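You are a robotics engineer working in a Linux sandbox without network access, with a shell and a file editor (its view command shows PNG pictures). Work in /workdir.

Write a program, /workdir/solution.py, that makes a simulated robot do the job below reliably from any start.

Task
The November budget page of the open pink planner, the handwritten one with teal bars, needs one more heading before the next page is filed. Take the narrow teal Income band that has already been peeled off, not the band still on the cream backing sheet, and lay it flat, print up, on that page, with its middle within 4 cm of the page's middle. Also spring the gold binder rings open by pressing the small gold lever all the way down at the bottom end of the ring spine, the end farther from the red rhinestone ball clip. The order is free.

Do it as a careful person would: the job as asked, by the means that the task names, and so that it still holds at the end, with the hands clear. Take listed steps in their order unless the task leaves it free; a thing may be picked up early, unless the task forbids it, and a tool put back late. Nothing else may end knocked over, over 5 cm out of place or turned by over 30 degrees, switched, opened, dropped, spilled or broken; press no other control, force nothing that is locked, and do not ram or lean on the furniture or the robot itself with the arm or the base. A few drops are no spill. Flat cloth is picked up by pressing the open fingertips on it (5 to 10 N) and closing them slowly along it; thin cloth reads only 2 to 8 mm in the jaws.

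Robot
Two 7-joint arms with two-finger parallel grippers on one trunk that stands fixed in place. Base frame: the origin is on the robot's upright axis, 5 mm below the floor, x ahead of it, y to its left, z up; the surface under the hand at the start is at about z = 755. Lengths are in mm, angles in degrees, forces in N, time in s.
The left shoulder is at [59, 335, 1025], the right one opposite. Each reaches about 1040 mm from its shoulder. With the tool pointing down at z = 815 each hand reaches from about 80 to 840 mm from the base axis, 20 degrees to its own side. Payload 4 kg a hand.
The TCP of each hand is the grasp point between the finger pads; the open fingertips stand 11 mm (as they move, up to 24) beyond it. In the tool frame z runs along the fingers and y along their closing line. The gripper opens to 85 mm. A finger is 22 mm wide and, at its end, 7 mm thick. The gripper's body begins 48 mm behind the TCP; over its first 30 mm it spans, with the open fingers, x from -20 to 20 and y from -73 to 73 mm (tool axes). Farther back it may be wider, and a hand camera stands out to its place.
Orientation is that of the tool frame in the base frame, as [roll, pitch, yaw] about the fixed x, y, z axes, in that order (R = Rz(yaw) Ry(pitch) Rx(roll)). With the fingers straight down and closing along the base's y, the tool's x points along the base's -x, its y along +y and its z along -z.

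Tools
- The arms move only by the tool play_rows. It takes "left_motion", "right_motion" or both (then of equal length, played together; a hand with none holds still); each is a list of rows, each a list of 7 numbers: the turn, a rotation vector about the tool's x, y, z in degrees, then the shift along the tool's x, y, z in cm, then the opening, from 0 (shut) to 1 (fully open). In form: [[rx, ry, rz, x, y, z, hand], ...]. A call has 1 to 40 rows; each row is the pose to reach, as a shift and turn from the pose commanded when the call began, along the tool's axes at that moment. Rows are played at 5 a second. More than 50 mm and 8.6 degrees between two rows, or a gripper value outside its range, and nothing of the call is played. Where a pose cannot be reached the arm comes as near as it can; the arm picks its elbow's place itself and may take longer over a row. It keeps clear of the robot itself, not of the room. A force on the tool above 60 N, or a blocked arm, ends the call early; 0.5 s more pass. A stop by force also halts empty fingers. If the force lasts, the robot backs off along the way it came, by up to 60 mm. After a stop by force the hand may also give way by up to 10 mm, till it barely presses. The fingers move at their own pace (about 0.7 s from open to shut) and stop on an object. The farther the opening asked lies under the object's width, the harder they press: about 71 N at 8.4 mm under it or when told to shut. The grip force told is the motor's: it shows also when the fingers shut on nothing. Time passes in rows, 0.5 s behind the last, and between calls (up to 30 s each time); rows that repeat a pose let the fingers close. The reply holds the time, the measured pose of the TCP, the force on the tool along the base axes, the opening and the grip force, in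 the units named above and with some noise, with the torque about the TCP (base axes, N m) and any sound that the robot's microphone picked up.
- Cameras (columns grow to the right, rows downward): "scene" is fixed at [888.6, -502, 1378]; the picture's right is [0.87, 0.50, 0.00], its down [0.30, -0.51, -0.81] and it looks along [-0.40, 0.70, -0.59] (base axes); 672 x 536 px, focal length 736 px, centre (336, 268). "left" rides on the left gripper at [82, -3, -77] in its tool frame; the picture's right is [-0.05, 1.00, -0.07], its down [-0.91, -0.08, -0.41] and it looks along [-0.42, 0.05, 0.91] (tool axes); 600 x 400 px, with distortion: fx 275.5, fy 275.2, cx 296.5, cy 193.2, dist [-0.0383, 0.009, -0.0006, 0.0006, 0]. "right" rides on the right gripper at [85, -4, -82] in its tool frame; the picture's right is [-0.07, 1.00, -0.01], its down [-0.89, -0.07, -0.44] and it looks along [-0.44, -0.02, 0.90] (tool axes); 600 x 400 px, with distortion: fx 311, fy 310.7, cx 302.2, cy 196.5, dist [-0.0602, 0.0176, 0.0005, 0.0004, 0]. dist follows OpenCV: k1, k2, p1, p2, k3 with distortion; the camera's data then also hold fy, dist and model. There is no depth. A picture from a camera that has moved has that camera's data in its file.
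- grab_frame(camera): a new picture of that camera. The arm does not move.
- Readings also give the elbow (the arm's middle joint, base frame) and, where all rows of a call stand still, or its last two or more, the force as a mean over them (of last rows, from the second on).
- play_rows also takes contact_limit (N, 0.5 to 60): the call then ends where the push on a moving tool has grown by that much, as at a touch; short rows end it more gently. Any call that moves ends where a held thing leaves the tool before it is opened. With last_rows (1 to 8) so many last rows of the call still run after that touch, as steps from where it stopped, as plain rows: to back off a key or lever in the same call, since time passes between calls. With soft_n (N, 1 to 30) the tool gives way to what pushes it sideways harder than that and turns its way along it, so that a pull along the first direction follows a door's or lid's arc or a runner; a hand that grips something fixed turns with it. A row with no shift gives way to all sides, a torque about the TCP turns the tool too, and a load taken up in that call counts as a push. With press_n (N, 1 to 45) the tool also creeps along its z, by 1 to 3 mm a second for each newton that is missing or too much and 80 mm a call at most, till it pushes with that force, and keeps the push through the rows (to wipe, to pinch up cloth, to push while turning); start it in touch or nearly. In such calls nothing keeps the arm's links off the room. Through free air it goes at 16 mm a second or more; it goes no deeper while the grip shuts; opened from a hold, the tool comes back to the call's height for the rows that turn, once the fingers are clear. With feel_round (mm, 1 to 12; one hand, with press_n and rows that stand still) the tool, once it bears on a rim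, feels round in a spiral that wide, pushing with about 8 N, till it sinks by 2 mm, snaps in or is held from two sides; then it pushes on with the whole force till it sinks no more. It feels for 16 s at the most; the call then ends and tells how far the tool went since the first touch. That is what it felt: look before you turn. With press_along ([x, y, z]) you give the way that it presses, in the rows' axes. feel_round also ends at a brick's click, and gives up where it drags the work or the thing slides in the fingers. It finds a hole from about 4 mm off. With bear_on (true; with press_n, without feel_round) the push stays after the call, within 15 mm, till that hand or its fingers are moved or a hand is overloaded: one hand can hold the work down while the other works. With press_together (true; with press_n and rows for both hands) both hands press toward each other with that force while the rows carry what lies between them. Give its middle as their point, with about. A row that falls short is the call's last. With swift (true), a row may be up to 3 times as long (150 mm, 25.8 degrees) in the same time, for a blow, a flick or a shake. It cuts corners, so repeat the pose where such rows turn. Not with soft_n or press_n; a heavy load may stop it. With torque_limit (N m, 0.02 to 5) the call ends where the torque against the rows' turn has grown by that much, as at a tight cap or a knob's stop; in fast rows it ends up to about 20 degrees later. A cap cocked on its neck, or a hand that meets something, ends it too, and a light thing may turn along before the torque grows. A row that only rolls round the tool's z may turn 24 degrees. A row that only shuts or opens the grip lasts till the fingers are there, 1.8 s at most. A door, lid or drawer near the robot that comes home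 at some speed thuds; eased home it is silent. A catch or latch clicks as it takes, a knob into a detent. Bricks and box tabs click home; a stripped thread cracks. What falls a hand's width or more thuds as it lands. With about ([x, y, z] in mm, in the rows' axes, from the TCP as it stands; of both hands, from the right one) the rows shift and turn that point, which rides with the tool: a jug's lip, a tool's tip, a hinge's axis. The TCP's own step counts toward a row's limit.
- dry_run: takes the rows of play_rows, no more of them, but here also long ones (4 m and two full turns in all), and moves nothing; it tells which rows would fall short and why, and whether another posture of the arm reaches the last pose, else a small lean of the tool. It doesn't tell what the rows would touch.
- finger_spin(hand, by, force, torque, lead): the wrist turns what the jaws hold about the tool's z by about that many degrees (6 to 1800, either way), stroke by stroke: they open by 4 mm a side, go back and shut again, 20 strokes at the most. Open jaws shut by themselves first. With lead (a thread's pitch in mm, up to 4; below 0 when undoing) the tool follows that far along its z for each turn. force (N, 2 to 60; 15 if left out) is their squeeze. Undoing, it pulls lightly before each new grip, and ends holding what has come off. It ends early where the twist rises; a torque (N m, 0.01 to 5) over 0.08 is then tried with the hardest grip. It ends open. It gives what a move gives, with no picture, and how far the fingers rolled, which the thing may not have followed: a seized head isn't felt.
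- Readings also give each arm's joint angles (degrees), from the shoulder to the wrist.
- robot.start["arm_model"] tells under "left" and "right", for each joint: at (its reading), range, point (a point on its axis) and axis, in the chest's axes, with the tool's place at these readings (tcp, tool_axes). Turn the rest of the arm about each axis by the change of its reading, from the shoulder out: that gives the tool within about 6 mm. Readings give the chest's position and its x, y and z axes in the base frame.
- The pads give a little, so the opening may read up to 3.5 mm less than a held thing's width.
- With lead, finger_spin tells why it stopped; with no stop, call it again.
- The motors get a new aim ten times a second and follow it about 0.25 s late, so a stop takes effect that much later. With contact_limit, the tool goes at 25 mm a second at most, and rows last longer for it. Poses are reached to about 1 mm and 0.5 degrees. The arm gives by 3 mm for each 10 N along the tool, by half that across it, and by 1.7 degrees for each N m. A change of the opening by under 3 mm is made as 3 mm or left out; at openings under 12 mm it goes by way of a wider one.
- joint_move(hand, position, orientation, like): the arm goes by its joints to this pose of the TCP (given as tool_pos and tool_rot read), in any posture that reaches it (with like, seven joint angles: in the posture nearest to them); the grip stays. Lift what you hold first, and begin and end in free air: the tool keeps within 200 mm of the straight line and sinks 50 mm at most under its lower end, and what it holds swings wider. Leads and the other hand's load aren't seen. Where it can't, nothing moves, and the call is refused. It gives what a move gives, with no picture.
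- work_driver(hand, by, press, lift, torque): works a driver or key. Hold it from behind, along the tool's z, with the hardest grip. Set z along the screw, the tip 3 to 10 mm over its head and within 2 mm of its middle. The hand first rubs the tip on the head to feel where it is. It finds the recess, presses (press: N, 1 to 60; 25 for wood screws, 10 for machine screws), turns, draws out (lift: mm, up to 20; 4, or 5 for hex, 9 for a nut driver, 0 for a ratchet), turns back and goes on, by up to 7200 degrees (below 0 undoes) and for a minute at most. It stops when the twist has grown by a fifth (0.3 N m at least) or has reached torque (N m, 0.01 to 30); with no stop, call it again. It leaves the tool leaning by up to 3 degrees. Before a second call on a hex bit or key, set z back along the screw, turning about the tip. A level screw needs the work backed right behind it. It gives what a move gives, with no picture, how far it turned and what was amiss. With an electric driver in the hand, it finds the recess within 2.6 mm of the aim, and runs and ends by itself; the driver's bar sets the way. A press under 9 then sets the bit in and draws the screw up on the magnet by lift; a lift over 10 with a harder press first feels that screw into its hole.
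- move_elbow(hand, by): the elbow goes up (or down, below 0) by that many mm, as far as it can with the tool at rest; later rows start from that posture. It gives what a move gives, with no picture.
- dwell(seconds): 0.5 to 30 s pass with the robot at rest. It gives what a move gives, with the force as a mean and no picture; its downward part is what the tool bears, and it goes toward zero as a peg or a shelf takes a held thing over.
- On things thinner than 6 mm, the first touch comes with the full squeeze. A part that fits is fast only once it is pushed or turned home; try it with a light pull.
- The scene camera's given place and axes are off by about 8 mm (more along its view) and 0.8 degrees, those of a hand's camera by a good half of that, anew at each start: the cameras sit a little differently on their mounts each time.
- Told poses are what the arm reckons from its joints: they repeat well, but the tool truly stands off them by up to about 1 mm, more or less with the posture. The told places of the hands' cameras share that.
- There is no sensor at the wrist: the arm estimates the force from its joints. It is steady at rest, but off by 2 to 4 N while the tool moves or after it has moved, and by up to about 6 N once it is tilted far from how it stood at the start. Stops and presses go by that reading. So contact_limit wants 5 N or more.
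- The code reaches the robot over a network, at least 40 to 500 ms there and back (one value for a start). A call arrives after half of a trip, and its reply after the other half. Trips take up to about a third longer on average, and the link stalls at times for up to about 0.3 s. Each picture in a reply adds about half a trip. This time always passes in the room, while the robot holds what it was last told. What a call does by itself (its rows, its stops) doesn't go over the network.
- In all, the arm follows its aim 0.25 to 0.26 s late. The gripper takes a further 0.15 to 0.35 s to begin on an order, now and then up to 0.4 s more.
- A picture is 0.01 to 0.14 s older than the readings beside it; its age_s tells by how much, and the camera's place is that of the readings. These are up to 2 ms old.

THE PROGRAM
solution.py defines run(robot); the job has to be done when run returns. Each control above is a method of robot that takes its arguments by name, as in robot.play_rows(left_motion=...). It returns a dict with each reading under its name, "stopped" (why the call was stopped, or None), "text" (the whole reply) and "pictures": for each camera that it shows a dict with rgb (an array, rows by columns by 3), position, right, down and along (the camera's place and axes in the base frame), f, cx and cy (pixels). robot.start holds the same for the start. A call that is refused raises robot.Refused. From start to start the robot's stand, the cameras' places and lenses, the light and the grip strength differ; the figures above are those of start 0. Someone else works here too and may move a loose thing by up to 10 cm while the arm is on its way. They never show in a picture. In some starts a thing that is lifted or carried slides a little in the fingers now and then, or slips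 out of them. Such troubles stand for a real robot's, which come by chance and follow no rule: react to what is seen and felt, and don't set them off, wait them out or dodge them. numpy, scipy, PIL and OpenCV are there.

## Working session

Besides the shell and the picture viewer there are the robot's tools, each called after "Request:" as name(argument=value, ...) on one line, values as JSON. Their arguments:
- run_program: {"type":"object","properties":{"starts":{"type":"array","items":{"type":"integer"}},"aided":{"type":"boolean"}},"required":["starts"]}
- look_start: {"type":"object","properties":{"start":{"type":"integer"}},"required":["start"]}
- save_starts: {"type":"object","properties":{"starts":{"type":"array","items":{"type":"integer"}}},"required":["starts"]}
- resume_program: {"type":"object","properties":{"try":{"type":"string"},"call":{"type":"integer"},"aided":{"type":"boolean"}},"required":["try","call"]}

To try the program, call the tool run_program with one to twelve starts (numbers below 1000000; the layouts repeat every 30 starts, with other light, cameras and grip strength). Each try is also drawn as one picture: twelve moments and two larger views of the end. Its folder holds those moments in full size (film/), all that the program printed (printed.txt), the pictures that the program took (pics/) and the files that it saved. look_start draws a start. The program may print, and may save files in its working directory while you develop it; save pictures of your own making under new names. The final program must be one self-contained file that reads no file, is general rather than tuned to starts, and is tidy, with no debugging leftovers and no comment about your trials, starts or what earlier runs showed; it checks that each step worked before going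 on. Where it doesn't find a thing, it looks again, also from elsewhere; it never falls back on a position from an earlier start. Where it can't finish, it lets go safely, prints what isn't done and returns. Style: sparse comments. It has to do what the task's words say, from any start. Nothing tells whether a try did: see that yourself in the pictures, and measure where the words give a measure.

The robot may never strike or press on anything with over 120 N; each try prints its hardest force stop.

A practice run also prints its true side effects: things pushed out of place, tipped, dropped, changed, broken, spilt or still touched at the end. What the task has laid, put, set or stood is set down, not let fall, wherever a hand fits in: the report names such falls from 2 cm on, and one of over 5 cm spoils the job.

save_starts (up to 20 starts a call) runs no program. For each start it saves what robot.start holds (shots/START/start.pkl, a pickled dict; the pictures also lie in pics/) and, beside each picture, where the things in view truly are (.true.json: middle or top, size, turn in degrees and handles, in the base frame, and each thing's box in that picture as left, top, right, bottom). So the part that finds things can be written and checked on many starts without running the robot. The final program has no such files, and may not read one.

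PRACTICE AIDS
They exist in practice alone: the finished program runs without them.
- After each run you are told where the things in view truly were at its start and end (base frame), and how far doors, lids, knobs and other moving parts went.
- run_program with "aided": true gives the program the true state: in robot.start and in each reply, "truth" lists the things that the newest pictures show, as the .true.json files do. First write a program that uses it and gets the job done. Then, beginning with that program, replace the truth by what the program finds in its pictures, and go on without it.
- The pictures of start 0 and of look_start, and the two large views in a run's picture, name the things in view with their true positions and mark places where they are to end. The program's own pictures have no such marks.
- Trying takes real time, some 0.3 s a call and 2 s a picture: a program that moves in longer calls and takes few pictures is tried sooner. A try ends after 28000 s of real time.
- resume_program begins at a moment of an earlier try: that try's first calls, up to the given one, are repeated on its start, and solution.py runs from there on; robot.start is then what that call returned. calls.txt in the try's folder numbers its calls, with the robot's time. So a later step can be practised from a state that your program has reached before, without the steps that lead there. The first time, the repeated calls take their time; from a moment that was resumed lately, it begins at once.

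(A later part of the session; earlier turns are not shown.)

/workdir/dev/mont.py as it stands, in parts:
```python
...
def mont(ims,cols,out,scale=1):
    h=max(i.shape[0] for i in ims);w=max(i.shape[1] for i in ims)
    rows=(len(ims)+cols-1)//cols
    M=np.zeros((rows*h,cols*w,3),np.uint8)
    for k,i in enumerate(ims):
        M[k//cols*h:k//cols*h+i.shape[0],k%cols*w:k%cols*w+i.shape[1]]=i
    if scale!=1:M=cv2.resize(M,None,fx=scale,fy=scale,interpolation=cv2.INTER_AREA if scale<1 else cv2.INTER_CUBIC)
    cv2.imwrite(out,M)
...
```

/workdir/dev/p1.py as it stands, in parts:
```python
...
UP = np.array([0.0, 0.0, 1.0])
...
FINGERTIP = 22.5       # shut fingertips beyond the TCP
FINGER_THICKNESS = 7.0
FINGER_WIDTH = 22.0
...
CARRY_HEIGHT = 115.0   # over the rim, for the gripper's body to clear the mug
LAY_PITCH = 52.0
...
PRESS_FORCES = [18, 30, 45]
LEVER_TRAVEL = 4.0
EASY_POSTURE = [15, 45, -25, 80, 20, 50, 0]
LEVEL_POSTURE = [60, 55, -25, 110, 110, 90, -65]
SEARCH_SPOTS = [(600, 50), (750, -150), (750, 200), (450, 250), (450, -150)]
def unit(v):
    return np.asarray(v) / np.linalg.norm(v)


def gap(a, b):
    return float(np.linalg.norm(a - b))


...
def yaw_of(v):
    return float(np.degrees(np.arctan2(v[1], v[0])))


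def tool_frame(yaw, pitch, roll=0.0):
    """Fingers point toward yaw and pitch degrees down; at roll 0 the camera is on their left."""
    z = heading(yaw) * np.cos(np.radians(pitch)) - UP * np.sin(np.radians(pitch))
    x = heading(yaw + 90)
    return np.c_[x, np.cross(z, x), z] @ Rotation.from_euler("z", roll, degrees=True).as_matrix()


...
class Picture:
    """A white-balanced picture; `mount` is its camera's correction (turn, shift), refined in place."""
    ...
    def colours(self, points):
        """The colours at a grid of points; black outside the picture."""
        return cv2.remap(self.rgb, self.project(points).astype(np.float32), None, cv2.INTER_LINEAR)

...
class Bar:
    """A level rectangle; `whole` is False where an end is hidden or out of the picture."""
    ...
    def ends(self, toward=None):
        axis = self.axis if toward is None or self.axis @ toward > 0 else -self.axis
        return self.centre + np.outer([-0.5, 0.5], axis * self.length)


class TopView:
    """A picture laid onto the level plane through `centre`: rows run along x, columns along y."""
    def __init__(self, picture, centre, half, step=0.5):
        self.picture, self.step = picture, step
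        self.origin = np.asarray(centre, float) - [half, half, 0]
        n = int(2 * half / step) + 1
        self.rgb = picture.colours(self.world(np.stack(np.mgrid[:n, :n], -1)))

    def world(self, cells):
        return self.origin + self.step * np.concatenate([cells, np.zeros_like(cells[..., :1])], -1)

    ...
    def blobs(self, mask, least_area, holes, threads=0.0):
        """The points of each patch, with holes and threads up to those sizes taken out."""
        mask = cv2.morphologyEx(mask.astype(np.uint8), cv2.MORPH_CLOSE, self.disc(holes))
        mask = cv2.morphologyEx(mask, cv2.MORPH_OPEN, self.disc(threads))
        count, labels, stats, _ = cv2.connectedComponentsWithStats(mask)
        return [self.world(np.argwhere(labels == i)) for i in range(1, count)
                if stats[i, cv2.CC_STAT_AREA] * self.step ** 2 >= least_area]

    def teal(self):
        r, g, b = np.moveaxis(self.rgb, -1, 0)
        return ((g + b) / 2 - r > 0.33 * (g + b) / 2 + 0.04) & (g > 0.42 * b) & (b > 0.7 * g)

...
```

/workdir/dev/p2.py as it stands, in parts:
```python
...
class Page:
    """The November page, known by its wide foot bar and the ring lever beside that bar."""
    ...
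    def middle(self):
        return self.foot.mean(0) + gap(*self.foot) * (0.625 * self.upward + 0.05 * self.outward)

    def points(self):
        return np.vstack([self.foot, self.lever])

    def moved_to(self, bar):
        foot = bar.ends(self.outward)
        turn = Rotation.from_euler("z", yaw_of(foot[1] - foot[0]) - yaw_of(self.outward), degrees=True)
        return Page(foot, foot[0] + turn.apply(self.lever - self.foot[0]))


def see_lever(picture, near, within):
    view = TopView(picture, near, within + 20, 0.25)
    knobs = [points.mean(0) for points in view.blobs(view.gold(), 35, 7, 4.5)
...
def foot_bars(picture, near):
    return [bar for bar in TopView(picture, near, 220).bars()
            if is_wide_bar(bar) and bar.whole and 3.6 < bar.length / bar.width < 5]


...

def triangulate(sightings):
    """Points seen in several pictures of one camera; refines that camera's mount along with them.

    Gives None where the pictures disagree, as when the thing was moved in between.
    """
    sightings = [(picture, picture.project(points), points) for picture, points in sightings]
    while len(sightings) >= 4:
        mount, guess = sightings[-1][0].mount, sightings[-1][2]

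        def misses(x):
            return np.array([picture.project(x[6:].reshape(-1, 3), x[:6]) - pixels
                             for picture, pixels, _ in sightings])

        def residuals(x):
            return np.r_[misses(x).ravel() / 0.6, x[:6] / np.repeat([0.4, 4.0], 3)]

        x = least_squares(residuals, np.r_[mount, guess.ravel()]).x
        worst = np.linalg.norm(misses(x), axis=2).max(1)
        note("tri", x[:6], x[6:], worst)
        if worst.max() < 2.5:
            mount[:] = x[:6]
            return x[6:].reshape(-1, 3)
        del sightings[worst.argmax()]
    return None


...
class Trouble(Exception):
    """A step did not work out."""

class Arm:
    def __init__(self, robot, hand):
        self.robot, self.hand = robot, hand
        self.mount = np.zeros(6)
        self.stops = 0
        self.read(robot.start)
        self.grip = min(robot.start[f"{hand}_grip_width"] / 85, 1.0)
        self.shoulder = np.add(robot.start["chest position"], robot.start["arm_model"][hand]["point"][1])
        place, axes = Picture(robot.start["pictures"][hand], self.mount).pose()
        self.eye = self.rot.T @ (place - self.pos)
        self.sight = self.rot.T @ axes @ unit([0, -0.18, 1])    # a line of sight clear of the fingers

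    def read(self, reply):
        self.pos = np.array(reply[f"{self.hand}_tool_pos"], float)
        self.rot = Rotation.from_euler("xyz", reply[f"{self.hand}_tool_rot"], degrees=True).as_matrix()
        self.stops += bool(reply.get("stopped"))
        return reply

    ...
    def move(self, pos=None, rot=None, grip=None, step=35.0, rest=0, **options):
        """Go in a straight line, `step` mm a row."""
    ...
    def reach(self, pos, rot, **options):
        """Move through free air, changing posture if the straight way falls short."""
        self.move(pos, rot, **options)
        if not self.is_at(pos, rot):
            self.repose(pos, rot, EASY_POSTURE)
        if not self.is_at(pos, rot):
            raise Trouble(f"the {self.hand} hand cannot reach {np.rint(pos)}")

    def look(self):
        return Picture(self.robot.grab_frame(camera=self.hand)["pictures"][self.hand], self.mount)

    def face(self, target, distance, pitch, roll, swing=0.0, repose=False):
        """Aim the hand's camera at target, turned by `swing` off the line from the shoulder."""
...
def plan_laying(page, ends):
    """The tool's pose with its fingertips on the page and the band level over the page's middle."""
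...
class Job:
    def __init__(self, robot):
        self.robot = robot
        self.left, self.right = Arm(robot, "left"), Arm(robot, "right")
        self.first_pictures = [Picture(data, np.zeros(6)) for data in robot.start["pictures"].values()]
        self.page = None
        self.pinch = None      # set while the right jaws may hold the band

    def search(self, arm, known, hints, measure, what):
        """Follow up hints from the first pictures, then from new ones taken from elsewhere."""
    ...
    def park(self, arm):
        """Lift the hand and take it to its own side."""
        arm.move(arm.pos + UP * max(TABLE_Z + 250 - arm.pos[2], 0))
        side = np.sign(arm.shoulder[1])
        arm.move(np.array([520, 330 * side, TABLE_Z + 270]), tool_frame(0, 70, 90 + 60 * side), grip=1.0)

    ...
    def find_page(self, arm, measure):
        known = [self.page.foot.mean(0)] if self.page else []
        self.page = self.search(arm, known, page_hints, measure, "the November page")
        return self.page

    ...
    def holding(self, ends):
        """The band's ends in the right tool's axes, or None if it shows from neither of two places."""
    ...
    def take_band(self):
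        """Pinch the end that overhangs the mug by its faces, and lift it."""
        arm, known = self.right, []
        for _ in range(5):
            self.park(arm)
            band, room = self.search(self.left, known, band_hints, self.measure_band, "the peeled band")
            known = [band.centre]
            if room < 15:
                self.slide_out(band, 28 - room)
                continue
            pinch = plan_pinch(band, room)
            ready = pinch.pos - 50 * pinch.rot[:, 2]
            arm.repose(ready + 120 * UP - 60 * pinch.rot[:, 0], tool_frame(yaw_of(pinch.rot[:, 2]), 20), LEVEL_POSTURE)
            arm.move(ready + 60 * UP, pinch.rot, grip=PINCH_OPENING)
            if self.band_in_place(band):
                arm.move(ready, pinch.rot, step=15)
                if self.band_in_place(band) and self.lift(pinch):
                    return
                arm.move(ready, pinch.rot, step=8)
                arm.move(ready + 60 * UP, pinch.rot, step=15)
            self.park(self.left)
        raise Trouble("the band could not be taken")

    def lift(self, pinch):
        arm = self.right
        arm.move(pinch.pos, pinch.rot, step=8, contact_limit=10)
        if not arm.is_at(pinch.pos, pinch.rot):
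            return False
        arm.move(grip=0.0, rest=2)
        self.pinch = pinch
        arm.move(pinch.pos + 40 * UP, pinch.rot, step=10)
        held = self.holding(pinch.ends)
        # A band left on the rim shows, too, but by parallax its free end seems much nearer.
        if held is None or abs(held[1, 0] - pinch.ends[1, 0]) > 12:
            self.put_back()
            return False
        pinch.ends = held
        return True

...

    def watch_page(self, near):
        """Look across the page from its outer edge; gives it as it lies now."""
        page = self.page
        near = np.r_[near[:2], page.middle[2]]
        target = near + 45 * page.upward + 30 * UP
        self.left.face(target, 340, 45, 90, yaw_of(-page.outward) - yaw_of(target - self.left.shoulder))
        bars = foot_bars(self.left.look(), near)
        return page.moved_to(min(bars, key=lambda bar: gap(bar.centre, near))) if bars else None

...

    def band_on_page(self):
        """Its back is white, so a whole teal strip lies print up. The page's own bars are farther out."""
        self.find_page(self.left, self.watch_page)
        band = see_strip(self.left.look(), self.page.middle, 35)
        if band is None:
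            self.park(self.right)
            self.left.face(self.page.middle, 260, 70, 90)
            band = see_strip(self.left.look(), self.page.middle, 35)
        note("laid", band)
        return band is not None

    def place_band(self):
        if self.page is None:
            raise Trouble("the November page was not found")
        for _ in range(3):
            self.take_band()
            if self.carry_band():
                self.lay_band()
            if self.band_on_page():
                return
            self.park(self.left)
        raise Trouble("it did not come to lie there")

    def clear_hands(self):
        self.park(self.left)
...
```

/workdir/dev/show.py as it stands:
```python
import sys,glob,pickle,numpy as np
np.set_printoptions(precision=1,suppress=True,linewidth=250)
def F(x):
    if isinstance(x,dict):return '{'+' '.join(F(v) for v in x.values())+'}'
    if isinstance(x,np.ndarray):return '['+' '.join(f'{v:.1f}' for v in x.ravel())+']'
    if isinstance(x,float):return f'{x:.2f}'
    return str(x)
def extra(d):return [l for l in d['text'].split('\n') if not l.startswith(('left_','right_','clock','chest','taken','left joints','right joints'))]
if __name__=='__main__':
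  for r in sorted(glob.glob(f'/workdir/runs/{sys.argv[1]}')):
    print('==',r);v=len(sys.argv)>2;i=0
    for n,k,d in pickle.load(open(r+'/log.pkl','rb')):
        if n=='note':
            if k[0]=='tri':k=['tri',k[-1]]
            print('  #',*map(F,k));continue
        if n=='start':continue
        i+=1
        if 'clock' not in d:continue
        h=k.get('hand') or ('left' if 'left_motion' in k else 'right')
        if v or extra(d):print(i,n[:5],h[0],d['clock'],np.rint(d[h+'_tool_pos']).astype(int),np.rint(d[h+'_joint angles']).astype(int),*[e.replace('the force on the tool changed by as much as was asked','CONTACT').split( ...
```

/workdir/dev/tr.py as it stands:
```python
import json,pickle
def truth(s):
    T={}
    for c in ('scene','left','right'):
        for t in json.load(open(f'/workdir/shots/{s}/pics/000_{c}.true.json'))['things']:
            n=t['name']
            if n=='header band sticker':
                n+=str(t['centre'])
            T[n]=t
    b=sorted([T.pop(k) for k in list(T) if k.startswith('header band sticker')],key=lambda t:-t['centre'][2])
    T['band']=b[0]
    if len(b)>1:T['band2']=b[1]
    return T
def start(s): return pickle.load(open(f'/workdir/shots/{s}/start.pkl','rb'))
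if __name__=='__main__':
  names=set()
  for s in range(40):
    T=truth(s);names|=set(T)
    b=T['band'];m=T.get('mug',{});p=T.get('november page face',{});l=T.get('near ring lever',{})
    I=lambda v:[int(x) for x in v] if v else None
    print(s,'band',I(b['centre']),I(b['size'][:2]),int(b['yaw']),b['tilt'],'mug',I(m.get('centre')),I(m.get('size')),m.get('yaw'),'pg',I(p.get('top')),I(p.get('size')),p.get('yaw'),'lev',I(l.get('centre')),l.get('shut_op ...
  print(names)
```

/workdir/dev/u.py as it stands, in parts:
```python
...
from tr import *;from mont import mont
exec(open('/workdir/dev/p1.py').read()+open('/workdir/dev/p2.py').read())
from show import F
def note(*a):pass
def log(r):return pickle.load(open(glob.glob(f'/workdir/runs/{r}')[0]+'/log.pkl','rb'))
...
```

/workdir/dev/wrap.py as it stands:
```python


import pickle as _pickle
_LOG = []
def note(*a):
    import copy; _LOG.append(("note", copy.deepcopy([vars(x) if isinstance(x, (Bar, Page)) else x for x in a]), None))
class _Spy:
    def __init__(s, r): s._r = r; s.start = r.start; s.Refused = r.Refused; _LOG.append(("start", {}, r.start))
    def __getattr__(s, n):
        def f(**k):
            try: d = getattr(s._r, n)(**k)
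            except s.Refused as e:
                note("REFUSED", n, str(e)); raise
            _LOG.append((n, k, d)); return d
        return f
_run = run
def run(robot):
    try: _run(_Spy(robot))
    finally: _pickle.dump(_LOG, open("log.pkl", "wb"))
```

```bash
cd /workdir && cp dev/p1.py dev/p1_v1.py && cp dev/p2.py dev/p2_v1.py && python3 - <<'E'
p=open('dev/p1.py').read()
p=p.replace('''        self.rgb = picture.colours(self.world(np.stack(np.mgrid[:n, :n], -1)))
''','''        self.points = self.world(np.stack(np.mgrid[:n, :n], -1))
        self.rgb = picture.colours(self.points)
''')
open('dev/p1.py','w').write(p)
s=open('dev/p2.py').read()
def R(a,b):
    global s
    assert s.count(a)==1,a
    s=s.replace(a,b)
R('''def triangulate(sightings):''','''def see_fallen(picture, page, length):
    """The band on the page's lower part, from the teal that is not the page's own print."""
    view, size = TopView(picture, page.middle, 170), gap(*page.foot)

    def place(points):
        return [(points - page.foot.mean(0)) @ axis / size for axis in (page.outward, page.upward)]

    def off_foot_bar(points):
        u, v = place(points)
        return np.maximum(abs(u) - 0.5, abs(v) - 0.12) * size

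    u, v = place(view.points)
    blank = (abs(u) < 1.1) & (v > -0.4) & (v < 0.94) & (off_foot_bar(view.points) > 1.5)
    patches = view.blobs(view.teal() & blank, 20, 3.5, 2.5)
    if not patches:
        return None
    points = np.vstack(patches)
    centre = points.mean(0)
    axis = np.linalg.eigh(np.cov(points.T))[1][:, -1]
    along, across = (points - centre) @ axis, (points - centre) @ np.cross(UP, axis)
    if np.ptp(across) > 16 or not 12 < np.ptp(along) < length + 10:
        return None
    inner, outer = sorted((centre + at * axis for at in (along.min(), along.max())), key=off_foot_bar)
    return Bar(outer + unit(inner - outer) * length / 2, axis, length, np.ptp(across))


def triangulate(sightings):''')
R('''class Arm:
''','''class Slipped(Trouble):
    """The band left the shut jaws."""


class Arm:
''')
R('''        self.stops = 0
''','')
R('''        self.stops += bool(reply.get("stopped"))
''','''        if "held thing left" in (reply.get("stopped") or ""):
            raise Slipped("the band slipped out of the jaws")
''')
R('''    def look(self):
''','''    def touch_down(self, pos, rot):
        """Lower the tool till it touches, as it should at about pos."""
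        for limit in (6, 9, 12):
            self.move(pos - 10 * UP, rot, step=1.5, contact_limit=limit)
            note("down", self.pos - pos)
            if gap(self.pos[:2], pos[:2]) < 10 and self.pos[2] < pos[2] + 6:
                return
            self.move(self.pos + 3 * UP)
        raise Trouble("the fingers do not get down to the page")

    def scrape(self, shift, rot=None):
        """Slide the fingertips along the surface that they touch."""
        self.move(self.pos + shift, rot, step=3, press_n=SCRAPE_FORCE, press_along=(-self.rot[2]).tolist())

    def look(self):
''')
R('''        self.pinch = None      # set while the right jaws may hold the band
''','''        self.band = None       # as it last lay on the rim
        self.pinch = None      # set while the right jaws may hold the band
''')
R('''        arm, known = self.right, []
        for _ in range(5):
            self.park(arm)
            band, room = self.search(self.left, known, band_hints, self.measure_band, "the peeled band")
            known = [band.centre]
''','''        arm = self.right
        for _ in range(5):
            self.park(arm)
            known = [self.band.centre] if self.band else []
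            band, room = self.search(self.left, known, band_hints, self.measure_band, "the peeled band")
            self.band = band
''')
a=s.index('    def watch_page'); b=s.index('    def band_on_page')
s=s[:a]+'''    def look_across(self, foot):
        """A picture of the page from beyond its outer edge, where the right arm is not in the way."""
        target = foot + 45 * self.page.upward + 30 * UP
        self.left.face(target, 340, 45, 90, yaw_of(-self.page.outward) - yaw_of(target - self.left.shoulder))
        return self.left.look()

    def watch_page(self, near):
        """The page as it lies now."""
        near = np.r_[near[:2], self.page.middle[2]]
        bars = foot_bars(self.look_across(near), near)
        return self.page.moved_to(min(bars, key=lambda bar: gap(bar.centre, near))) if bars else None

    def carry_band(self):
        """Bring the band level before the page."""
        arm, pinch = self.right, self.pinch
        self.find_page(self.left, self.watch_page)
        arm.move(pinch.pos + CARRY_HEIGHT * UP, step=20)
        for _ in range(4):
            pos, rot = plan_laying(self.page, pinch.ends)
            arm.reach(pos + 120 * UP - 110 * self.page.upward, rot)
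            self.find_page(self.left, self.watch_page)
            held = self.holding(pinch.ends)
            if held is not None:
                pinch.ends = held
            if gap(plan_laying(self.page, pinch.ends)[0], pos) < 10:
                return
        raise Trouble("the band or the page keeps shifting")

    def lay_band(self):
        """Lower the fingertips onto the page, let the band slide off them, and draw back."""
        arm, page = self.right, self.page
        pos, rot = plan_laying(page, self.pinch.ends)
        arm.move(pos + 23 * UP, rot, step=20)
        arm.touch_down(pos, rot)
        arm.move(arm.pos + 3 * UP)
        arm.move(grip=0.16, rest=3)
        self.pinch = None
        arm.move(arm.pos - 25 * page.upward + 5 * UP, step=5)
        arm.move(pos + 120 * UP - 110 * page.upward, rot)

    def push(self, edge, shift):
        """Push the band's edge along the page. A slanted finger's narrow side is still upright."""
        way = unit(shift)
        arm, forward = max(((arm, side * np.cross(UP, way)) for arm in (self.left, self.right) for side in (-1, 1)),
                           key=lambda choice: choice[1] @ unit(edge - choice[0].shoulder))
        rot = tool_frame(yaw_of(forward), LAY_PITCH)
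        pos = edge - (FINGER_WIDTH / 2 + 7) * way - rot @ [0, 1 - FINGER_THICKNESS, FINGERTIP]
        self.park(self.left if arm is self.right else self.right)
        arm.reach(pos + 120 * UP, rot, grip=0.0)
        arm.move(pos + 12 * UP, rot, step=20)
        arm.touch_down(pos, rot)
        arm.scrape(shift + 7 * way)
        arm.move(arm.pos + 10 * UP - 3 * way, step=5)
        self.park(arm)

    def centre_band(self):
        """Push the band to the page's middle if it has come down elsewhere on the page."""
        page = self.page
        for _ in range(6):
            band = see_fallen(self.look_across(page.foot.mean(0)), page, self.band.length)
            note("fallen", band, page.middle)
            if band is None or gap(band.centre, page.middle) < 20:
                return
            miss = page.middle - band.centre
            along = band.axis * (miss @ band.axis)
            across = miss - along
            if np.linalg.norm(across) > 10:
                shift = across + along * min(1, 0.4 * np.linalg.norm(across) / max(np.linalg.norm(along), 1))
                self.push(band.centre - unit(shift) * band.width / 2, shift * min(1, 40 / np.linalg.norm(shift)))
            else:
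                self.push(band.ends(along)[0], along)

'''+s[b:]
R('''            self.take_band()
            if self.carry_band():
                self.lay_band()
            if self.band_on_page():''','''            try:
                self.take_band()
                self.carry_band()
                self.lay_band()
            except Slipped:
                self.pinch = None
                self.park(self.right)
            self.centre_band()
            if self.band_on_page():''')
open('dev/p2.py','w').write(s)
p=open('dev/p1.py').read().replace('LEVER_TRAVEL = 4.0\n','LEVER_TRAVEL = 4.0\nSCRAPE_FORCE = 3.0\n');open('dev/p1.py','w').write(p)
E
cat dev/u.py; cat runs/014_start678021/pics/086_left.json
```

```text
import sys,glob,pickle;sys.path.insert(0,'/workdir/dev')
from tr import *;from mont import mont
exec(open('/workdir/dev/p1.py').read()+open('/workdir/dev/p2.py').read())
from show import F
def note(*a):pass
def log(r):return pickle.load(open(glob.glob(f'/workdir/runs/{r}')[0]+'/log.pkl','rb'))
def pics(r,cam):
    m=np.zeros(6);return [Picture(d['pictures'][cam],m) for n,k,d in log(r) if n=='grab_frame' and k['camera']==cam]
def img(V,mask=None):
    i=np.clip(V.rgb[...,::-1]*200,0,255).astype(np.uint8).copy()
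    if mask is not None:cv2.drawContours(i,cv2.findContours(mask.astype(np.uint8),cv2.RETR_LIST,cv2.CHAIN_APPROX_NONE)[0],-1,(0,0,255),1)
    return i
{"position": [712.7, 190.4, 1091.8], "right": [-0.7531, -0.6529, 0.0806], "down": [-0.6354, 0.69, -0.3467], "along": [0.1707, -0.3123, -0.9345], "f": 288.8, "cx": 292.2, "cy": 188.0, "fy": 287.6, "dist": [-0.0135, 0.0142, 0.0005, 0.0013, 0], "model": "radial", "age_s": 0.073}
```

```bash
cd /workdir/dev && cat > t8.py <<'E'
from u import *
import json
for r in sorted(glob.glob('/workdir/runs/0*/log.pkl')):
    L=pickle.load(open(r,'rb'));T=[k for n,k,d in L if n=='note' and k[0]=='tri']
    P=[d for n,k,d in L if n=='grab_frame' and k['camera']=='left']
    try:
        pts=[t[2] for t in T if len(t[2])==9][-1].reshape(3,3); b=[t for t in T if len(t[2])==6][-1]
    except Exception: continue
    page=Page(pts[:2],pts[2]);pic=Picture(P[-1]['pictures']['left'],b[1]);bars=foot_bars(pic,page.foot.mean(0))
    if not bars: print(r[14:-8],'no bar');continue
    page=page.moved_to(bars[0]);s=see_fallen(pic,page,gap(*b[2].reshape(2,3)))
    t=[np.array(t['centre']) for t in P[-1].get('truth',[]) if 'band' in t['name'] and t['centre'][2]>page.middle[2]-6]
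    print(r[14:-8],f'{bars[0].width/bars[0].length/2:.3f}',s and (round(gap(s.centre,page.middle)),round(s.width),t and F(s.centre-t[0])),end=' | ')
E
python3 t8.py
```

```text
Traceback (most recent call last):
  File "/workdir/dev/t8.py", line 4, in <module>
    L=pickle.load(open(r,'rb'));T=[k for n,k,d in L if n=='note' and k[0]=='tri']
                                         ^^^^^
ValueError: too many values to unpack (expected 3)
```

```bash
cd /workdir/dev && sed -i "s#runs/0\*/log#runs/01*/log#" t8.py && python3 t8.py
```

```text
010_start10 0.115 None | 010_start11 0.114 None | 010_start12 0.116 None | 010_start13 0.118 None | 010_start14 0.116 None | 010_start15 0.116 None | 010_start16 0.115 None | 010_start17 0.115 None | 010_start18 0.114 None | 010_start19 0.117 None | 010_start21 0.117 None | 010_start9 0.117 None | 011_start12026 0.116 None | 011_start15027 0.117 None | 011_start18028 0.116 None | 011_start21029 0.117 None | 011_start300002 0.116 None | 011_start3022 0.116 None | 011_start450020 0.114 None | 011_start600023 0.116 None | 011_start6024 0.115 None | 011_start9025 0.117 None | 012_start10 0.115 None | 012_start11 0.114 None | 012_start12 0.117 None | 012_start18 0.114 None | 012_start28 0.115 None | 015_start678021 0.116 None | 
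```

```bash
cd /workdir/dev && cat >> t8.py <<'E'
view, size = TopView(pic, page.middle, 170), gap(*page.foot)
u,v=[(view.points - page.foot.mean(0)) @ axis / size for axis in (page.outward, page.upward)]
blank = (abs(u) < 1.1) & (v > -0.4) & (v < 0.94) & (np.maximum(abs(u) - 0.5, abs(v) - 0.12) * size > 1.5)
mont([img(view,blank),img(view,blank&view.teal())],2,'a.png',1)
E
python3 t8.py >/dev/null
```

```text
(no output)
```

View /workdir/dev/a.png

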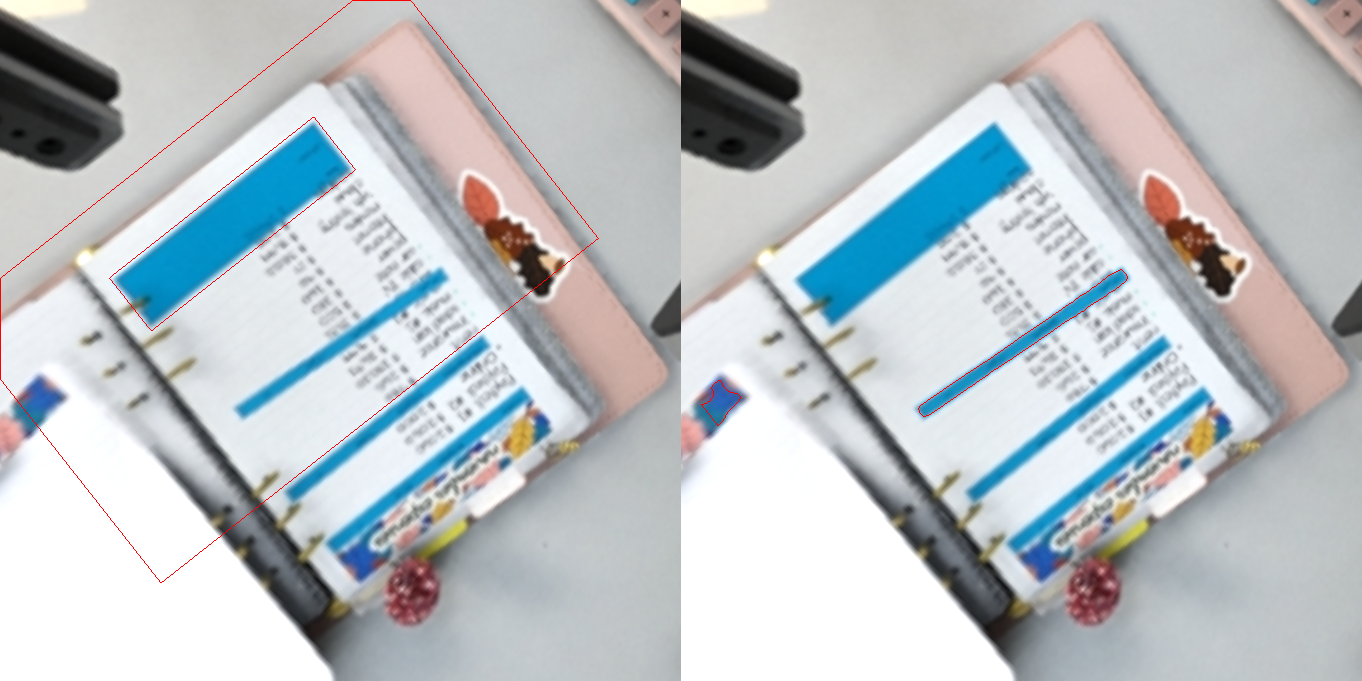

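```bash
cd /workdir/dev && python3 - <<'E'
s=open('p2.py').read()
a=s.index('def see_fallen');b=s.index('def triangulate')
s=s[:a]+'''def see_fallen(picture, page, length):
    """The band below the page's headings, from the teal that is not print. One end may merge with the foot bar."""
    view = TopView(picture, page.middle, 170)
    u, v = page.locate(view.points)
    blank = (abs(u) < 1.1) & (v > -0.4) & (v < 0.92) & (page.off_foot(view.points) > 1.5)
    patches = [points for points in view.blobs(view.teal() & blank, 20, 3.5, 2.5)
               if abs(page.locate(points)[0]).min() < 0.6]
    if not patches:
        return None
    points = np.vstack(patches)
    centre, axis = points.mean(0), np.linalg.eigh(np.cov(points.T))[1][:, -1]
    along, across = (points - centre) @ axis, (points - centre) @ np.cross(UP, axis)
    if np.ptp(across) > 16 or not 12 < np.ptp(along) < length + 10:
        return None
    inner, outer = sorted((centre + at * axis for at in (along.min(), along.max())), key=page.off_foot)
    return Bar(outer + unit(inner - outer) * length / 2, axis, length, np.ptp(across))


'''+s[b:]
s=s.replace('''    def points(self):
        return np.vstack([self.foot, self.lever])
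''','''    def points(self):
        return np.vstack([self.foot, self.lever])

    def locate(self, points):
        """Outward and upward from the foot bar's centre, in lengths of that bar."""
        return [(points - self.foot.mean(0)) @ axis / gap(*self.foot) for axis in (self.outward, self.upward)]

    def off_foot(self, points):
        u, v = self.locate(points)
        return np.maximum(abs(u) - 0.5, abs(v) - 0.12) * gap(*self.foot)
''')
open('p2.py','w').write(s)
E
python3 t8.py
cat > inject.py <<'E'

# ---- dev only: let go of the band somewhere on the way and tell it as a slip
_run2 = run
def run(robot):
    seed=int(abs(np.sum(robot.start["pictures"]["scene"]["position"]))*10)
    rng=np.random.default_rng(seed)
    leg,frac=PICK(rng)
    class R:
        start,Refused=robot.start,robot.Refused
        held=None;done=False
        def __getattr__(s,n): return getattr(robot,n)
        def play_rows(s,**k):
            rows=k.get("right_motion")
            if rows and not s.done:
                if s.held is None and len(rows)==3 and not any(rows[-1]): s.held=0
                elif s.held is not None and np.linalg.norm(rows[-1][3:6])>3:
                    s.held+=1
                    if s.held==leg:
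                        s.done=True;n=int(np.ceil(len(rows)*frac));e=np.array(rows[-1])*frac
                        robot.play_rows(right_motion=[(e*j/n).tolist() for j in range(1,n+1)])
                        robot.play_rows(right_motion=[[0]*6+[0.16]]*2)
                        d=dict(robot.play_rows(right_motion=[[0]*7]))
                        print("injected",leg,round(frac,2))
                        d["stopped"]="stopped in row 4 (right hand): the held thing left the tool";return d
            return robot.play_rows(**k)
    _run2(R())
E
cd ..; (cat dev/p1.py dev/p2.py dev/wrap.py dev/inject.py; echo 'def PICK(rng): return 4,rng.uniform(0.12,0.8)') > solution.py
```

```text
010_start10 0.115 (0, 7, '[0.4 -1.0 0.2]') | 010_start11 0.114 (3, 7, '[0.4 -0.7 -1.9]') | 010_start12 0.116 (3, 7, '[0.5 -1.1 0.2]') | 010_start13 0.118 (0, 8, '[-0.9 -0.2 -1.4]') | 010_start14 0.116 (2, 7, '[-0.8 -0.9 0.7]') | 010_start15 0.116 (3, 8, '[-1.5 -0.3 -2.1]') | 010_start16 0.115 (2, 7, '[1.2 -0.9 -1.9]') | 010_start17 0.115 (1, 8, '[0.1 0.6 -0.2]') | 010_start18 0.114 (3, 7, '[-0.7 -0.7 -0.5]') | 010_start19 0.117 (9, 7, '[1.3 -0.8 -0.5]') | 010_start21 0.117 (9, 8, '[-0.2 -1.2 1.3]') | 010_start9 0.117 (1, 7, '[-0.1 -0.1 -1.2]') | 011_start12026 0.116 (2, 7, '[-0.1 -0.9 -0.7]') | 011_start15027 0.117 (4, 8, '[-1.9 0.1 1.7]') | 011_start18028 0.116 (4, 8, '[0.9 -2.8 -0.7]') | 011_start21029 0.117 (4, 8, '[1.1 -0.1 -0.2]') | 011_start300002 0.116 (4, 8, '[0.1 -0.3 -0.3]') | 011_start3022 0.116 (2, 7, '[1.2 -0.8 -0.4]') | 011_start450020 0.114 (2, 7, '[-0.2 -0.1 0.6]') | 011_start600023 0.116 (1, 7, '[1.0 0.3 -0.7]') | 011_start6024 0.115 (3, 7, '[-0.6 0.3 -0.1]') | 011_start9025 0.117 (1, 7, '[-0.1 -1.0 0.0]') | 012_start10 0.115 (1, 7, '[0.9 -1.4 -0.6]') | 012_start11 0.114 (1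, 6, '[0.1 -0.9 -0.1]') | 012_start12 0.117 None | 012_start18 0.114 (2, 7, '[-1.5 0.1 -0.4]') | 012_start28 0.115 (4, 7, '[0.2 0.1 1.1]') | 015_start678021 0.116 (2, 8, '[0.5 0.3 -1.7]') | 
```

Request:
run_program(starts=[21,0,14,17,9], aided=true)

```text
start 21: the program ran to its end; ended at 157 s after 93 calls; force stops 0; side effects: none; picture: runs/023_start21/film.png
truly, at the start (base frame, mm): header band sticker middle [533.0, 23.0, 844.0], turned -85.0 degrees; november page face top [828.0, 69.0, 770.0], turned -54.0 degrees; near ring lever middle [789.0, -63.0, 766.0], turned to 0.0 degrees (shut 0.0, open 27.0); zero key middle [602.0, 267.0, 769.0], slid to -0.0 (shut 0.0, open 2.0); double zero key middle [619.0, 250.0, 769.0], slid to -0.0 (shut 0.0, open 2.0); one key middle [618.0, 282.0, 769.0], slid to -0.0 (shut 0.0, open 2.0); point key middle [635.0, 233.0, 769.0], slid to -0.0 (shut 0.0, open 2.0); two key middle [634.0, 265.0, 769.0], slid to -0.0 (shut 0.0, open 2.0); equals key middle [651.0, 216.0, 769.0], slid to -0.0 (shut 0.0, open 2.0); three key middle [650.0, 248.0, 769.0], slid to -0.0 (shut 0.0, open 2.0); four key middle [633.0, 297.0, 769.0], slid to -0.0 (shut 0.0, open 2.0); five key middle [650.0, 280.0, 769.0], slid to -0.0 (shut 0.0, open 2.0); plus key middle [667.0, 231.0, 769.0], slid to -0.0 (shut 0.0, open 2.0); six key middle [666.0, 263.0, 769.0], slid to -0.0 (shut 0.0, open 2.0); seven key middle [649.0, 312.0, 769.0], slid to -0.0 (shut 0.0, open 2.0); header band sticker middle [638.0, -139.0, 755.0], turned -81.0 degrees
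truly, at the end (base frame, mm): header band sticker middle [840.0, 88.0, 770.0], turned -78.0 degrees; november page face top [828.0, 69.0, 770.0], turned -54.0 degrees; near ring lever middle [788.0, -63.0, 761.0], turned to 27.0 degrees (shut 0.0, open 27.0); zero key middle [602.0, 267.0, 769.0], slid to -0.0 (shut 0.0, open 2.0); one key middle [618.0, 282.0, 769.0], slid to -0.0 (shut 0.0, open 2.0); four key middle [633.0, 297.0, 769.0], slid to -0.0 (shut 0.0, open 2.0); double zero key middle [619.0, 250.0, 769.0], slid to -0.0 (shut 0.0, open 2.0); seven key middle [649.0, 312.0, 769.0], slid to -0.0 (shut 0.0, open 2.0); two key middle [634.0, 265.0, 769.0], slid to -0.0 (shut 0.0, open 2.0); five key middle [650.0, 280.0, 769.0], slid to -0.0 (shut 0.0, open 2.0); clear key middle [665.0, 327.0, 769.0], slid to -0.0 (shut 0.0, open 2.0); eight key middle [665.0, 295.0, 769.0], slid to -0.0 (shut 0.0, open 2.0); point key middle [635.0, 233.0, 769.0], slid to -0.0 (shut 0.0, open 2.0); three key middle [650.0, 248.0, 769.0], slid to -0.0 (shut 0.0, open 2.0); six key middle [666.0, 263.0, 769.0], slid to -0.0 (shut 0.0, open 2.0); off key middle [681.0, 310.0, 769.0], slid to -0.0 (shut 0.0, open 2.0)
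truly, parts that move: near ring lever turns from 0 (shut) to 27 (open) degrees: 0 at the start, 0 to 27 on the way, 27 at the end; zero key slides from 0 (shut) to 2 (open) mm: -0 at the start, -0 to -0 on the way, -0 at the end; double zero key slides from 0 (shut) to 2 (open) mm: -0 at the start, -0 to -0 on the way, -0 at the end; one key slides from 0 (shut) to 2 (open) mm: -0 at the start, -0 to -0 on the way, -0 at the end; point key slides from 0 (shut) to 2 (open) mm: -0 at the start, -0 to -0 on the way, -0 at the end; two key slides from 0 (shut) to 2 (open) mm: -0 at the start, -0 to -0 on the way, -0 at the end; equals key slides from 0 (shut) to 2 (open) mm: -0 at the start, -0 to -0 on the way, -0 at the end; three key slides from 0 (shut) to 2 (open) mm: -0 at the start, -0 to -0 on the way, -0 at the end
Done: opening the rings
injected 4 0.68
Not done: laying the band on the page (the peeled band was not found)
Done: clearing the hands

start 0: the program ran to its end; ended at 118 s after 70 calls; force stops 0; side effects: none; picture: runs/023_start0/film.png
truly, at the start (base frame, mm): header band sticker middle [420.0, 87.0, 851.0], turned -88.0 degrees; november page face top [717.0, 118.0, 770.0], turned -57.0 degrees; near ring lever middle [670.0, -11.0, 766.0], turned to 0.0 degrees (shut 0.0, open 27.0); header band sticker middle [516.0, -80.0, 755.0], turned -84.0 degrees; equals key middle [552.0, 348.0, 770.0], slid to -0.0 (shut 0.0, open 2.0); header backing sheet middle [526.0, -79.0, 755.0], turned -84.0 degrees; mug middle [421.0, 59.0, 803.0], turned -88.0 degrees; point key middle [543.0, 370.0, 770.0], slid to -0.0 (shut 0.0, open 2.0); plus key middle [572.0, 356.0, 770.0], slid to -0.0 (shut 0.0, open 2.0); three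 key middle [563.0, 378.0, 770.0], slid to -0.0 (shut 0.0, open 2.0); double zero key middle [535.0, 392.0, 770.0], slid to -0.0 (shut 0.0, open 2.0); minus key middle [592.0, 364.0, 770.0], slid to -0.0 (shut 0.0, open 2.0); two key middle [554.0, 400.0, 770.0], slid to -0.0 (shut 0.0, open 2.0); six key middle [583.0, 386.0, 770.0], slid to -0.0 (shut 0.0, open 2.0); zero key middle [526.0, 413.0, 770.0], slid to -0.0 (shut 0.0, open 2.0); times key middle [612.0, 372.0, 770.0], slid to -0.0 (shut 0.0, open 2.0)
truly, at the end (base frame, mm): header band sticker middle [717.0, 119.0, 770.0], turned -56.0 degrees; november page face top [717.0, 118.0, 770.0], turned -57.0 degrees; near ring lever middle [670.0, -12.0, 762.0], turned to 27.0 degrees (shut 0.0, open 27.0); equals key middle [552.0, 348.0, 770.0], slid to -0.0 (shut 0.0, open 2.0); point key middle [543.0, 370.0, 770.0], slid to -0.0 (shut 0.0, open 2.0); plus key middle [572.0, 356.0, 770.0], slid to -0.0 (shut 0.0, open 2.0); double zero key middle [535.0, 392.0, 770.0], slid to -0.0 (shut 0.0, open 2.0); three key middle [563.0, 378.0, 770.0], slid to -0.0 (shut 0.0, open 2.0); two key middle [554.0, 400.0, 770.0], slid to -0.0 (shut 0.0, open 2.0); minus key middle [592.0, 364.0, 770.0], slid to -0.0 (shut 0.0, open 2.0); zero key middle [526.0, 413.0, 770.0], slid to -0.0 (shut 0.0, open 2.0); six key middle [583.0, 386.0, 770.0], slid to -0.0 (shut 0.0, open 2.0); washi tape roll middle [569.0, -283.0, 764.0], turned -72.0 degrees; one key middle [546.0, 421.0, 770.0], slid to -0.0 (shut 0.0, open 2.0); five key middle [574.0, 408.0, 770.0], slid to -0.0 (shut 0.0, open 2.0); times key middle [612.0, 372.0, 770.0], slid to -0.0 (shut 0.0, open 2.0)
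truly, parts that move: near ring lever turns from 0 (shut) to 27 (open) degrees: 0 at the start, 0 to 27 on the way, 27 at the end; equals key slides from 0 (shut) to 2 (open) mm: -0 at the start, -0 to -0 on the way, -0 at the end; point key slides from 0 (shut) to 2 (open) mm: -0 at the start, -0 to -0 on the way, -0 at the end; plus key slides from 0 (shut) to 2 (open) mm: -0 at the start, -0 to -0 on the way, -0 at the end; three key slides from 0 (shut) to 2 (open) mm: -0 at the start, -0 to -0 on the way, -0 at the end; double zero key slides from 0 (shut) to 2 (open) mm: -0 at the start, -0 to -0 on the way, -0 at the end; minus key slides from 0 (shut) to 2 (open) mm: -0 at the start, -0 to -0 on the way, -0 at the end; two key slides from 0 (shut) to 2 (open) mm: -0 at the start, -0 to -0 on the way, -0 at the end
Done: opening the rings
injected 4 0.76
Done: laying the band on the page
Done: clearing the hands

start 14: the program ran to its end; ended at 127 s after 81 calls; force stops 0; side effects: header band was dropped, not set down; picture: runs/023_start14/film.png
truly, at the start (base frame, mm): header band sticker middle [455.0, 50.0, 836.0], turned -93.0 degrees; november page face top [754.0, 55.0, 762.0], turned -62.0 degrees; near ring lever middle [697.0, -69.0, 758.0], turned to 0.0 degrees (shut 0.0, open 27.0); header band sticker middle [537.0, -124.0, 747.0], turned -89.0 degrees; header backing sheet middle [547.0, -124.0, 747.0], turned -89.0 degrees; washi tape roll middle [585.0, -341.0, 756.0], turned -112.0 degrees; washi tape roll middle [554.0, -383.0, 756.0], turned -62.0 degrees; equals key middle [531.0, 285.0, 762.0], slid to -0.0 (shut 0.0, open 2.0); plus key middle [552.0, 281.0, 762.0], slid to -0.0 (shut 0.0, open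 2.0); point key middle [536.0, 308.0, 762.0], slid to -0.0 (shut 0.0, open 2.0); patterned tray middle [592.0, -379.0, 753.0], turned -81.0 degrees; three key middle [557.0, 304.0, 762.0], slid to -0.0 (shut 0.0, open 2.0); minus key middle [574.0, 276.0, 762.0], slid to -0.0 (shut 0.0, open 2.0); double zero key middle [541.0, 331.0, 762.0], slid to -0.0 (shut 0.0, open 2.0); six key middle [578.0, 299.0, 762.0], slid to -0.0 (shut 0.0, open 2.0); two key middle [562.0, 327.0, 762.0], slid to -0.0 (shut 0.0, open 2.0)
truly, at the end (base frame, mm): header band sticker middle [736.0, 51.0, 762.0], turned -65.0 degrees; november page face top [754.0, 55.0, 762.0], turned -62.0 degrees; near ring lever middle [696.0, -69.0, 754.0], turned to 27.0 degrees (shut 0.0, open 27.0); equals key middle [531.0, 285.0, 762.0], slid to -0.0 (shut 0.0, open 2.0); plus key middle [552.0, 281.0, 762.0], slid to -0.0 (shut 0.0, open 2.0); minus key middle [574.0, 276.0, 762.0], slid to -0.0 (shut 0.0, open 2.0); washi tape roll middle [554.0, -383.0, 756.0], turned -62.0 degrees; washi tape roll middle [585.0, -341.0, 756.0], turned -112.0 degrees; times key middle [595.0, 272.0, 762.0], slid to -0.0 (shut 0.0, open 2.0); calculator middle [599.0, 307.0, 754.0], turned -101.0 degrees; divide key middle [616.0, 268.0, 762.0], slid to -0.0 (shut 0.0, open 2.0); patterned tray middle [592.0, -379.0, 753.0], turned -81.0 degrees; washi tape roll middle [593.0, -418.0, 755.0], turned -12.0 degrees; washi tape roll middle [630.0, -381.0, 756.0], turned 38.0 degrees; header band sticker middle [537.0, -124.0, 747.0], turned -89.0 degrees; header backing sheet middle [547.0, -124.0, 747.0], turned -89.0 degrees
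truly, parts that move: near ring lever turns from 0 (shut) to 27 (open) degrees: 0 at the start, 0 to 27 on the way, 27 at the end; equals key slides from 0 (shut) to 2 (open) mm: -0 at the start, -0 to -0 on the way, -0 at the end; plus key slides from 0 (shut) to 2 (open) mm: -0 at the start, -0 to -0 on the way, -0 at the end; point key slides from 0 (shut) to 2 (open) mm: -0 at the start, -0 to -0 on the way, -0 at the end; three key slides from 0 (shut) to 2 (open) mm: -0 at the start, -0 to -0 on the way, -0 at the end; minus key slides from 0 (shut) to 2 (open) mm: -0 at the start, -0 to -0 on the way, -0 at the end; double zero key slides from 0 (shut) to 2 (open) mm: -0 at the start, -0 to -0 on the way, -0 at the end; six key slides from 0 (shut) to 2 (open) mm: -0 at the start, -0 to -0 on the way, -0 at the end
Done: opening the rings
injected 4 0.73
Done: laying the band on the page
Done: clearing the hands

start 17: the program ran to its end; ended at 157 s after 82 calls; force stops 0; side effects: header band was dropped, not set down; picture: runs/023_start17/film.png
truly, at the start (base frame, mm): header band sticker middle [528.0, 61.0, 851.0], turned -95.0 degrees; november page face top [826.0, 57.0, 775.0], turned -64.0 degrees; near ring lever middle [765.0, -66.0, 770.0], turned to 0.0 degrees (shut 0.0, open 27.0); mug middle [526.0, 34.0, 805.0], turned -95.0 degrees; zero key middle [684.0, 318.0, 774.0], slid to -0.0 (shut 0.0, open 2.0); double zero key middle [700.0, 301.0, 774.0], slid to -0.0 (shut 0.0, open 2.0); point key middle [716.0, 284.0, 774.0], slid to -0.0 (shut 0.0, open 2.0); one key middle [699.0, 333.0, 774.0], slid to -0.0 (shut 0.0, open 2.0); two key middle [715.0, 316.0, 774.0], slid to -0.0 (shut 0.0, open 2.0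); equals key middle [732.0, 267.0, 774.0], slid to -0.0 (shut 0.0, open 2.0); three key middle [732.0, 299.0, 774.0], slid to -0.0 (shut 0.0, open 2.0); four key middle [715.0, 348.0, 774.0], slid to -0.0 (shut 0.0, open 2.0); five key middle [731.0, 331.0, 774.0], slid to -0.0 (shut 0.0, open 2.0); header band sticker middle [604.0, -116.0, 760.0], turned -91.0 degrees; plus key middle [748.0, 282.0, 774.0], slid to -0.0 (shut 0.0, open 2.0); header backing sheet middle [614.0, -116.0, 759.0], turned -91.0 degrees
truly, at the end (base frame, mm): header band sticker middle [754.0, 29.0, 775.0], turned -76.0 degrees; november page face top [826.0, 57.0, 775.0], turned -64.0 degrees; near ring lever middle [765.0, -66.0, 766.0], turned to 27.0 degrees (shut 0.0, open 27.0); washi tape roll middle [627.0, -344.0, 769.0], turned -70.0 degrees; washi tape roll middle [669.0, -303.0, 769.0], turned -120.0 degrees; patterned tray middle [670.0, -345.0, 766.0], turned -89.0 degrees; zero key middle [684.0, 318.0, 774.0], slid to -0.0 (shut 0.0, open 2.0); washi tape roll middle [666.0, -388.0, 768.0], turned -20.0 degrees; one key middle [699.0, 333.0, 774.0], slid to -0.0 (shut 0.0, open 2.0); double zero key middle [700.0, 301.0, 774.0], slid to -0.0 (shut 0.0, open 2.0); four key middle [715.0, 348.0, 774.0], slid to -0.0 (shut 0.0, open 2.0); two key middle [715.0, 316.0, 774.0], slid to -0.0 (shut 0.0, open 2.0); washi tape roll middle [712.0, -353.0, 768.0], turned 30.0 degrees; point key middle [716.0, 284.0, 774.0], slid to -0.0 (shut 0.0, open 2.0); five key middle [731.0, 331.0, 774.0], slid to -0.0 (shut 0.0, open 2.0); seven key middle [730.0, 363.0, 774.0], slid to -0.0 (shut 0.0, open 2.0)
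truly, parts that move: near ring lever turns from 0 (shut) to 27 (open) degrees: 0 at the start, 0 to 27 on the way, 27 at the end; zero key slides from 0 (shut) to 2 (open) mm: -0 at the start, -0 to -0 on the way, -0 at the end; double zero key slides from 0 (shut) to 2 (open) mm: -0 at the start, -0 to -0 on the way, -0 at the end; point key slides from 0 (shut) to 2 (open) mm: -0 at the start, -0 to -0 on the way, -0 at the end; one key slides from 0 (shut) to 2 (open) mm: -0 at the start, -0 to -0 on the way, -0 at the end; two key slides from 0 (shut) to 2 (open) mm: -0 at the start, -0 to -0 on the way, -0 at the end; equals key slides from 0 (shut) to 2 (open) mm: -0 at the start, -0 to -0 on the way, -0 at the end; three key slides from 0 (shut) to 2 (open) mm: -0 at the start, -0 to -0 on the way, -0 at the end
Done: opening the rings
injected 4 0.19
Not done: laying the band on the page (the peeled band was not found)
Done: clearing the hands

start 9: the program ran to its end; ended at 193 s after 103 calls; force stops 0; side effects: none; picture: runs/023_start9/film.png
truly, at the start (base frame, mm): header band sticker middle [420.0, 78.0, 834.0], turned -90.0 degrees; november page face top [718.0, 97.0, 762.0], turned -59.0 degrees; near ring lever middle [666.0, -31.0, 757.0], turned to 0.0 degrees (shut 0.0, open 27.0); divide key middle [554.0, 359.0, 761.0], slid to -0.0 (shut 0.0, open 2.0); times key middle [533.0, 365.0, 761.0], slid to -0.0 (shut 0.0, open 2.0); minus key middle [513.0, 371.0, 761.0], slid to -0.0 (shut 0.0, open 2.0); percent key middle [561.0, 382.0, 761.0], slid to -0.0 (shut 0.0, open 2.0); nine key middle [540.0, 388.0, 761.0], slid to -0.0 (shut 0.0, open 2.0); plus key middle [492.0, 377.0, 761.0], slid to -0.0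 (shut 0.0, open 2.0); six key middle [519.0, 394.0, 761.0], slid to -0.0 (shut 0.0, open 2.0); three key middle [499.0, 400.0, 761.0], slid to -0.0 (shut 0.0, open 2.0); off key middle [567.0, 404.0, 761.0], slid to -0.0 (shut 0.0, open 2.0); eight key middle [546.0, 410.0, 761.0], slid to -0.0 (shut 0.0, open 2.0); equals key middle [471.0, 383.0, 761.0], slid to -0.0 (shut 0.0, open 2.0); five key middle [526.0, 416.0, 761.0], slid to -0.0 (shut 0.0, open 2.0); calculator middle [541.0, 400.0, 753.0], turned -106.0 degrees
truly, at the end (base frame, mm): header band sticker middle [701.0, 90.0, 762.0], turned -63.0 degrees; november page face top [718.0, 97.0, 761.0], turned -59.0 degrees; near ring lever middle [665.0, -31.0, 753.0], turned to 27.0 degrees (shut 0.0, open 27.0); times key middle [533.0, 365.0, 761.0], slid to -0.0 (shut 0.0, open 2.0); minus key middle [513.0, 371.0, 761.0], slid to -0.0 (shut 0.0, open 2.0); divide key middle [554.0, 359.0, 761.0], slid to -0.0 (shut 0.0, open 2.0); plus key middle [492.0, 377.0, 761.0], slid to -0.0 (shut 0.0, open 2.0); nine key middle [540.0, 388.0, 761.0], slid to -0.0 (shut 0.0, open 2.0); six key middle [519.0, 394.0, 761.0], slid to -0.0 (shut 0.0, open 2.0); percent key middle [561.0, 382.0, 761.0], slid to -0.0 (shut 0.0, open 2.0); equals key middle [471.0, 383.0, 761.0], slid to -0.0 (shut 0.0, open 2.0); three key middle [499.0, 400.0, 761.0], slid to -0.0 (shut 0.0, open 2.0); eight key middle [546.0, 410.0, 761.0], slid to -0.0 (shut 0.0, open 2.0); washi tape roll middle [581.0, -338.0, 755.0], turned -50.0 degrees; five key middle [526.0, 416.0, 761.0], slid to -0.0 (shut 0.0, open 2.0); point key middle [478.0, 406.0, 761.0], slid to -0.0 (shut 0.0, open 2.0)
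truly, parts that move: near ring lever turns from 0 (shut) to 27 (open) degrees: 0 at the start, 0 to 27 on the way, 27 at the end; divide key slides from 0 (shut) to 2 (open) mm: -0 at the start, -0 to -0 on the way, -0 at the end; times key slides from 0 (shut) to 2 (open) mm: -0 at the start, -0 to -0 on the way, -0 at the end; minus key slides from 0 (shut) to 2 (open) mm: -0 at the start, -0 to -0 on the way, -0 at the end; percent key slides from 0 (shut) to 2 (open) mm: -0 at the start, -0 to -0 on the way, -0 at the end; nine key slides from 0 (shut) to 2 (open) mm: -0 at the start, -0 to -0 on the way, -0 at the end; plus key slides from 0 (shut) to 2 (open) mm: -0 at the start, -0 to -0 on the way, -0 at the end; six key slides from 0 (shut) to 2 (open) mm: -0 at the start, -0 to -0 on the way, -0 at the end
Done: opening the rings
injected 4 0.28
Done: laying the band on the page
Done: clearing the hands
```

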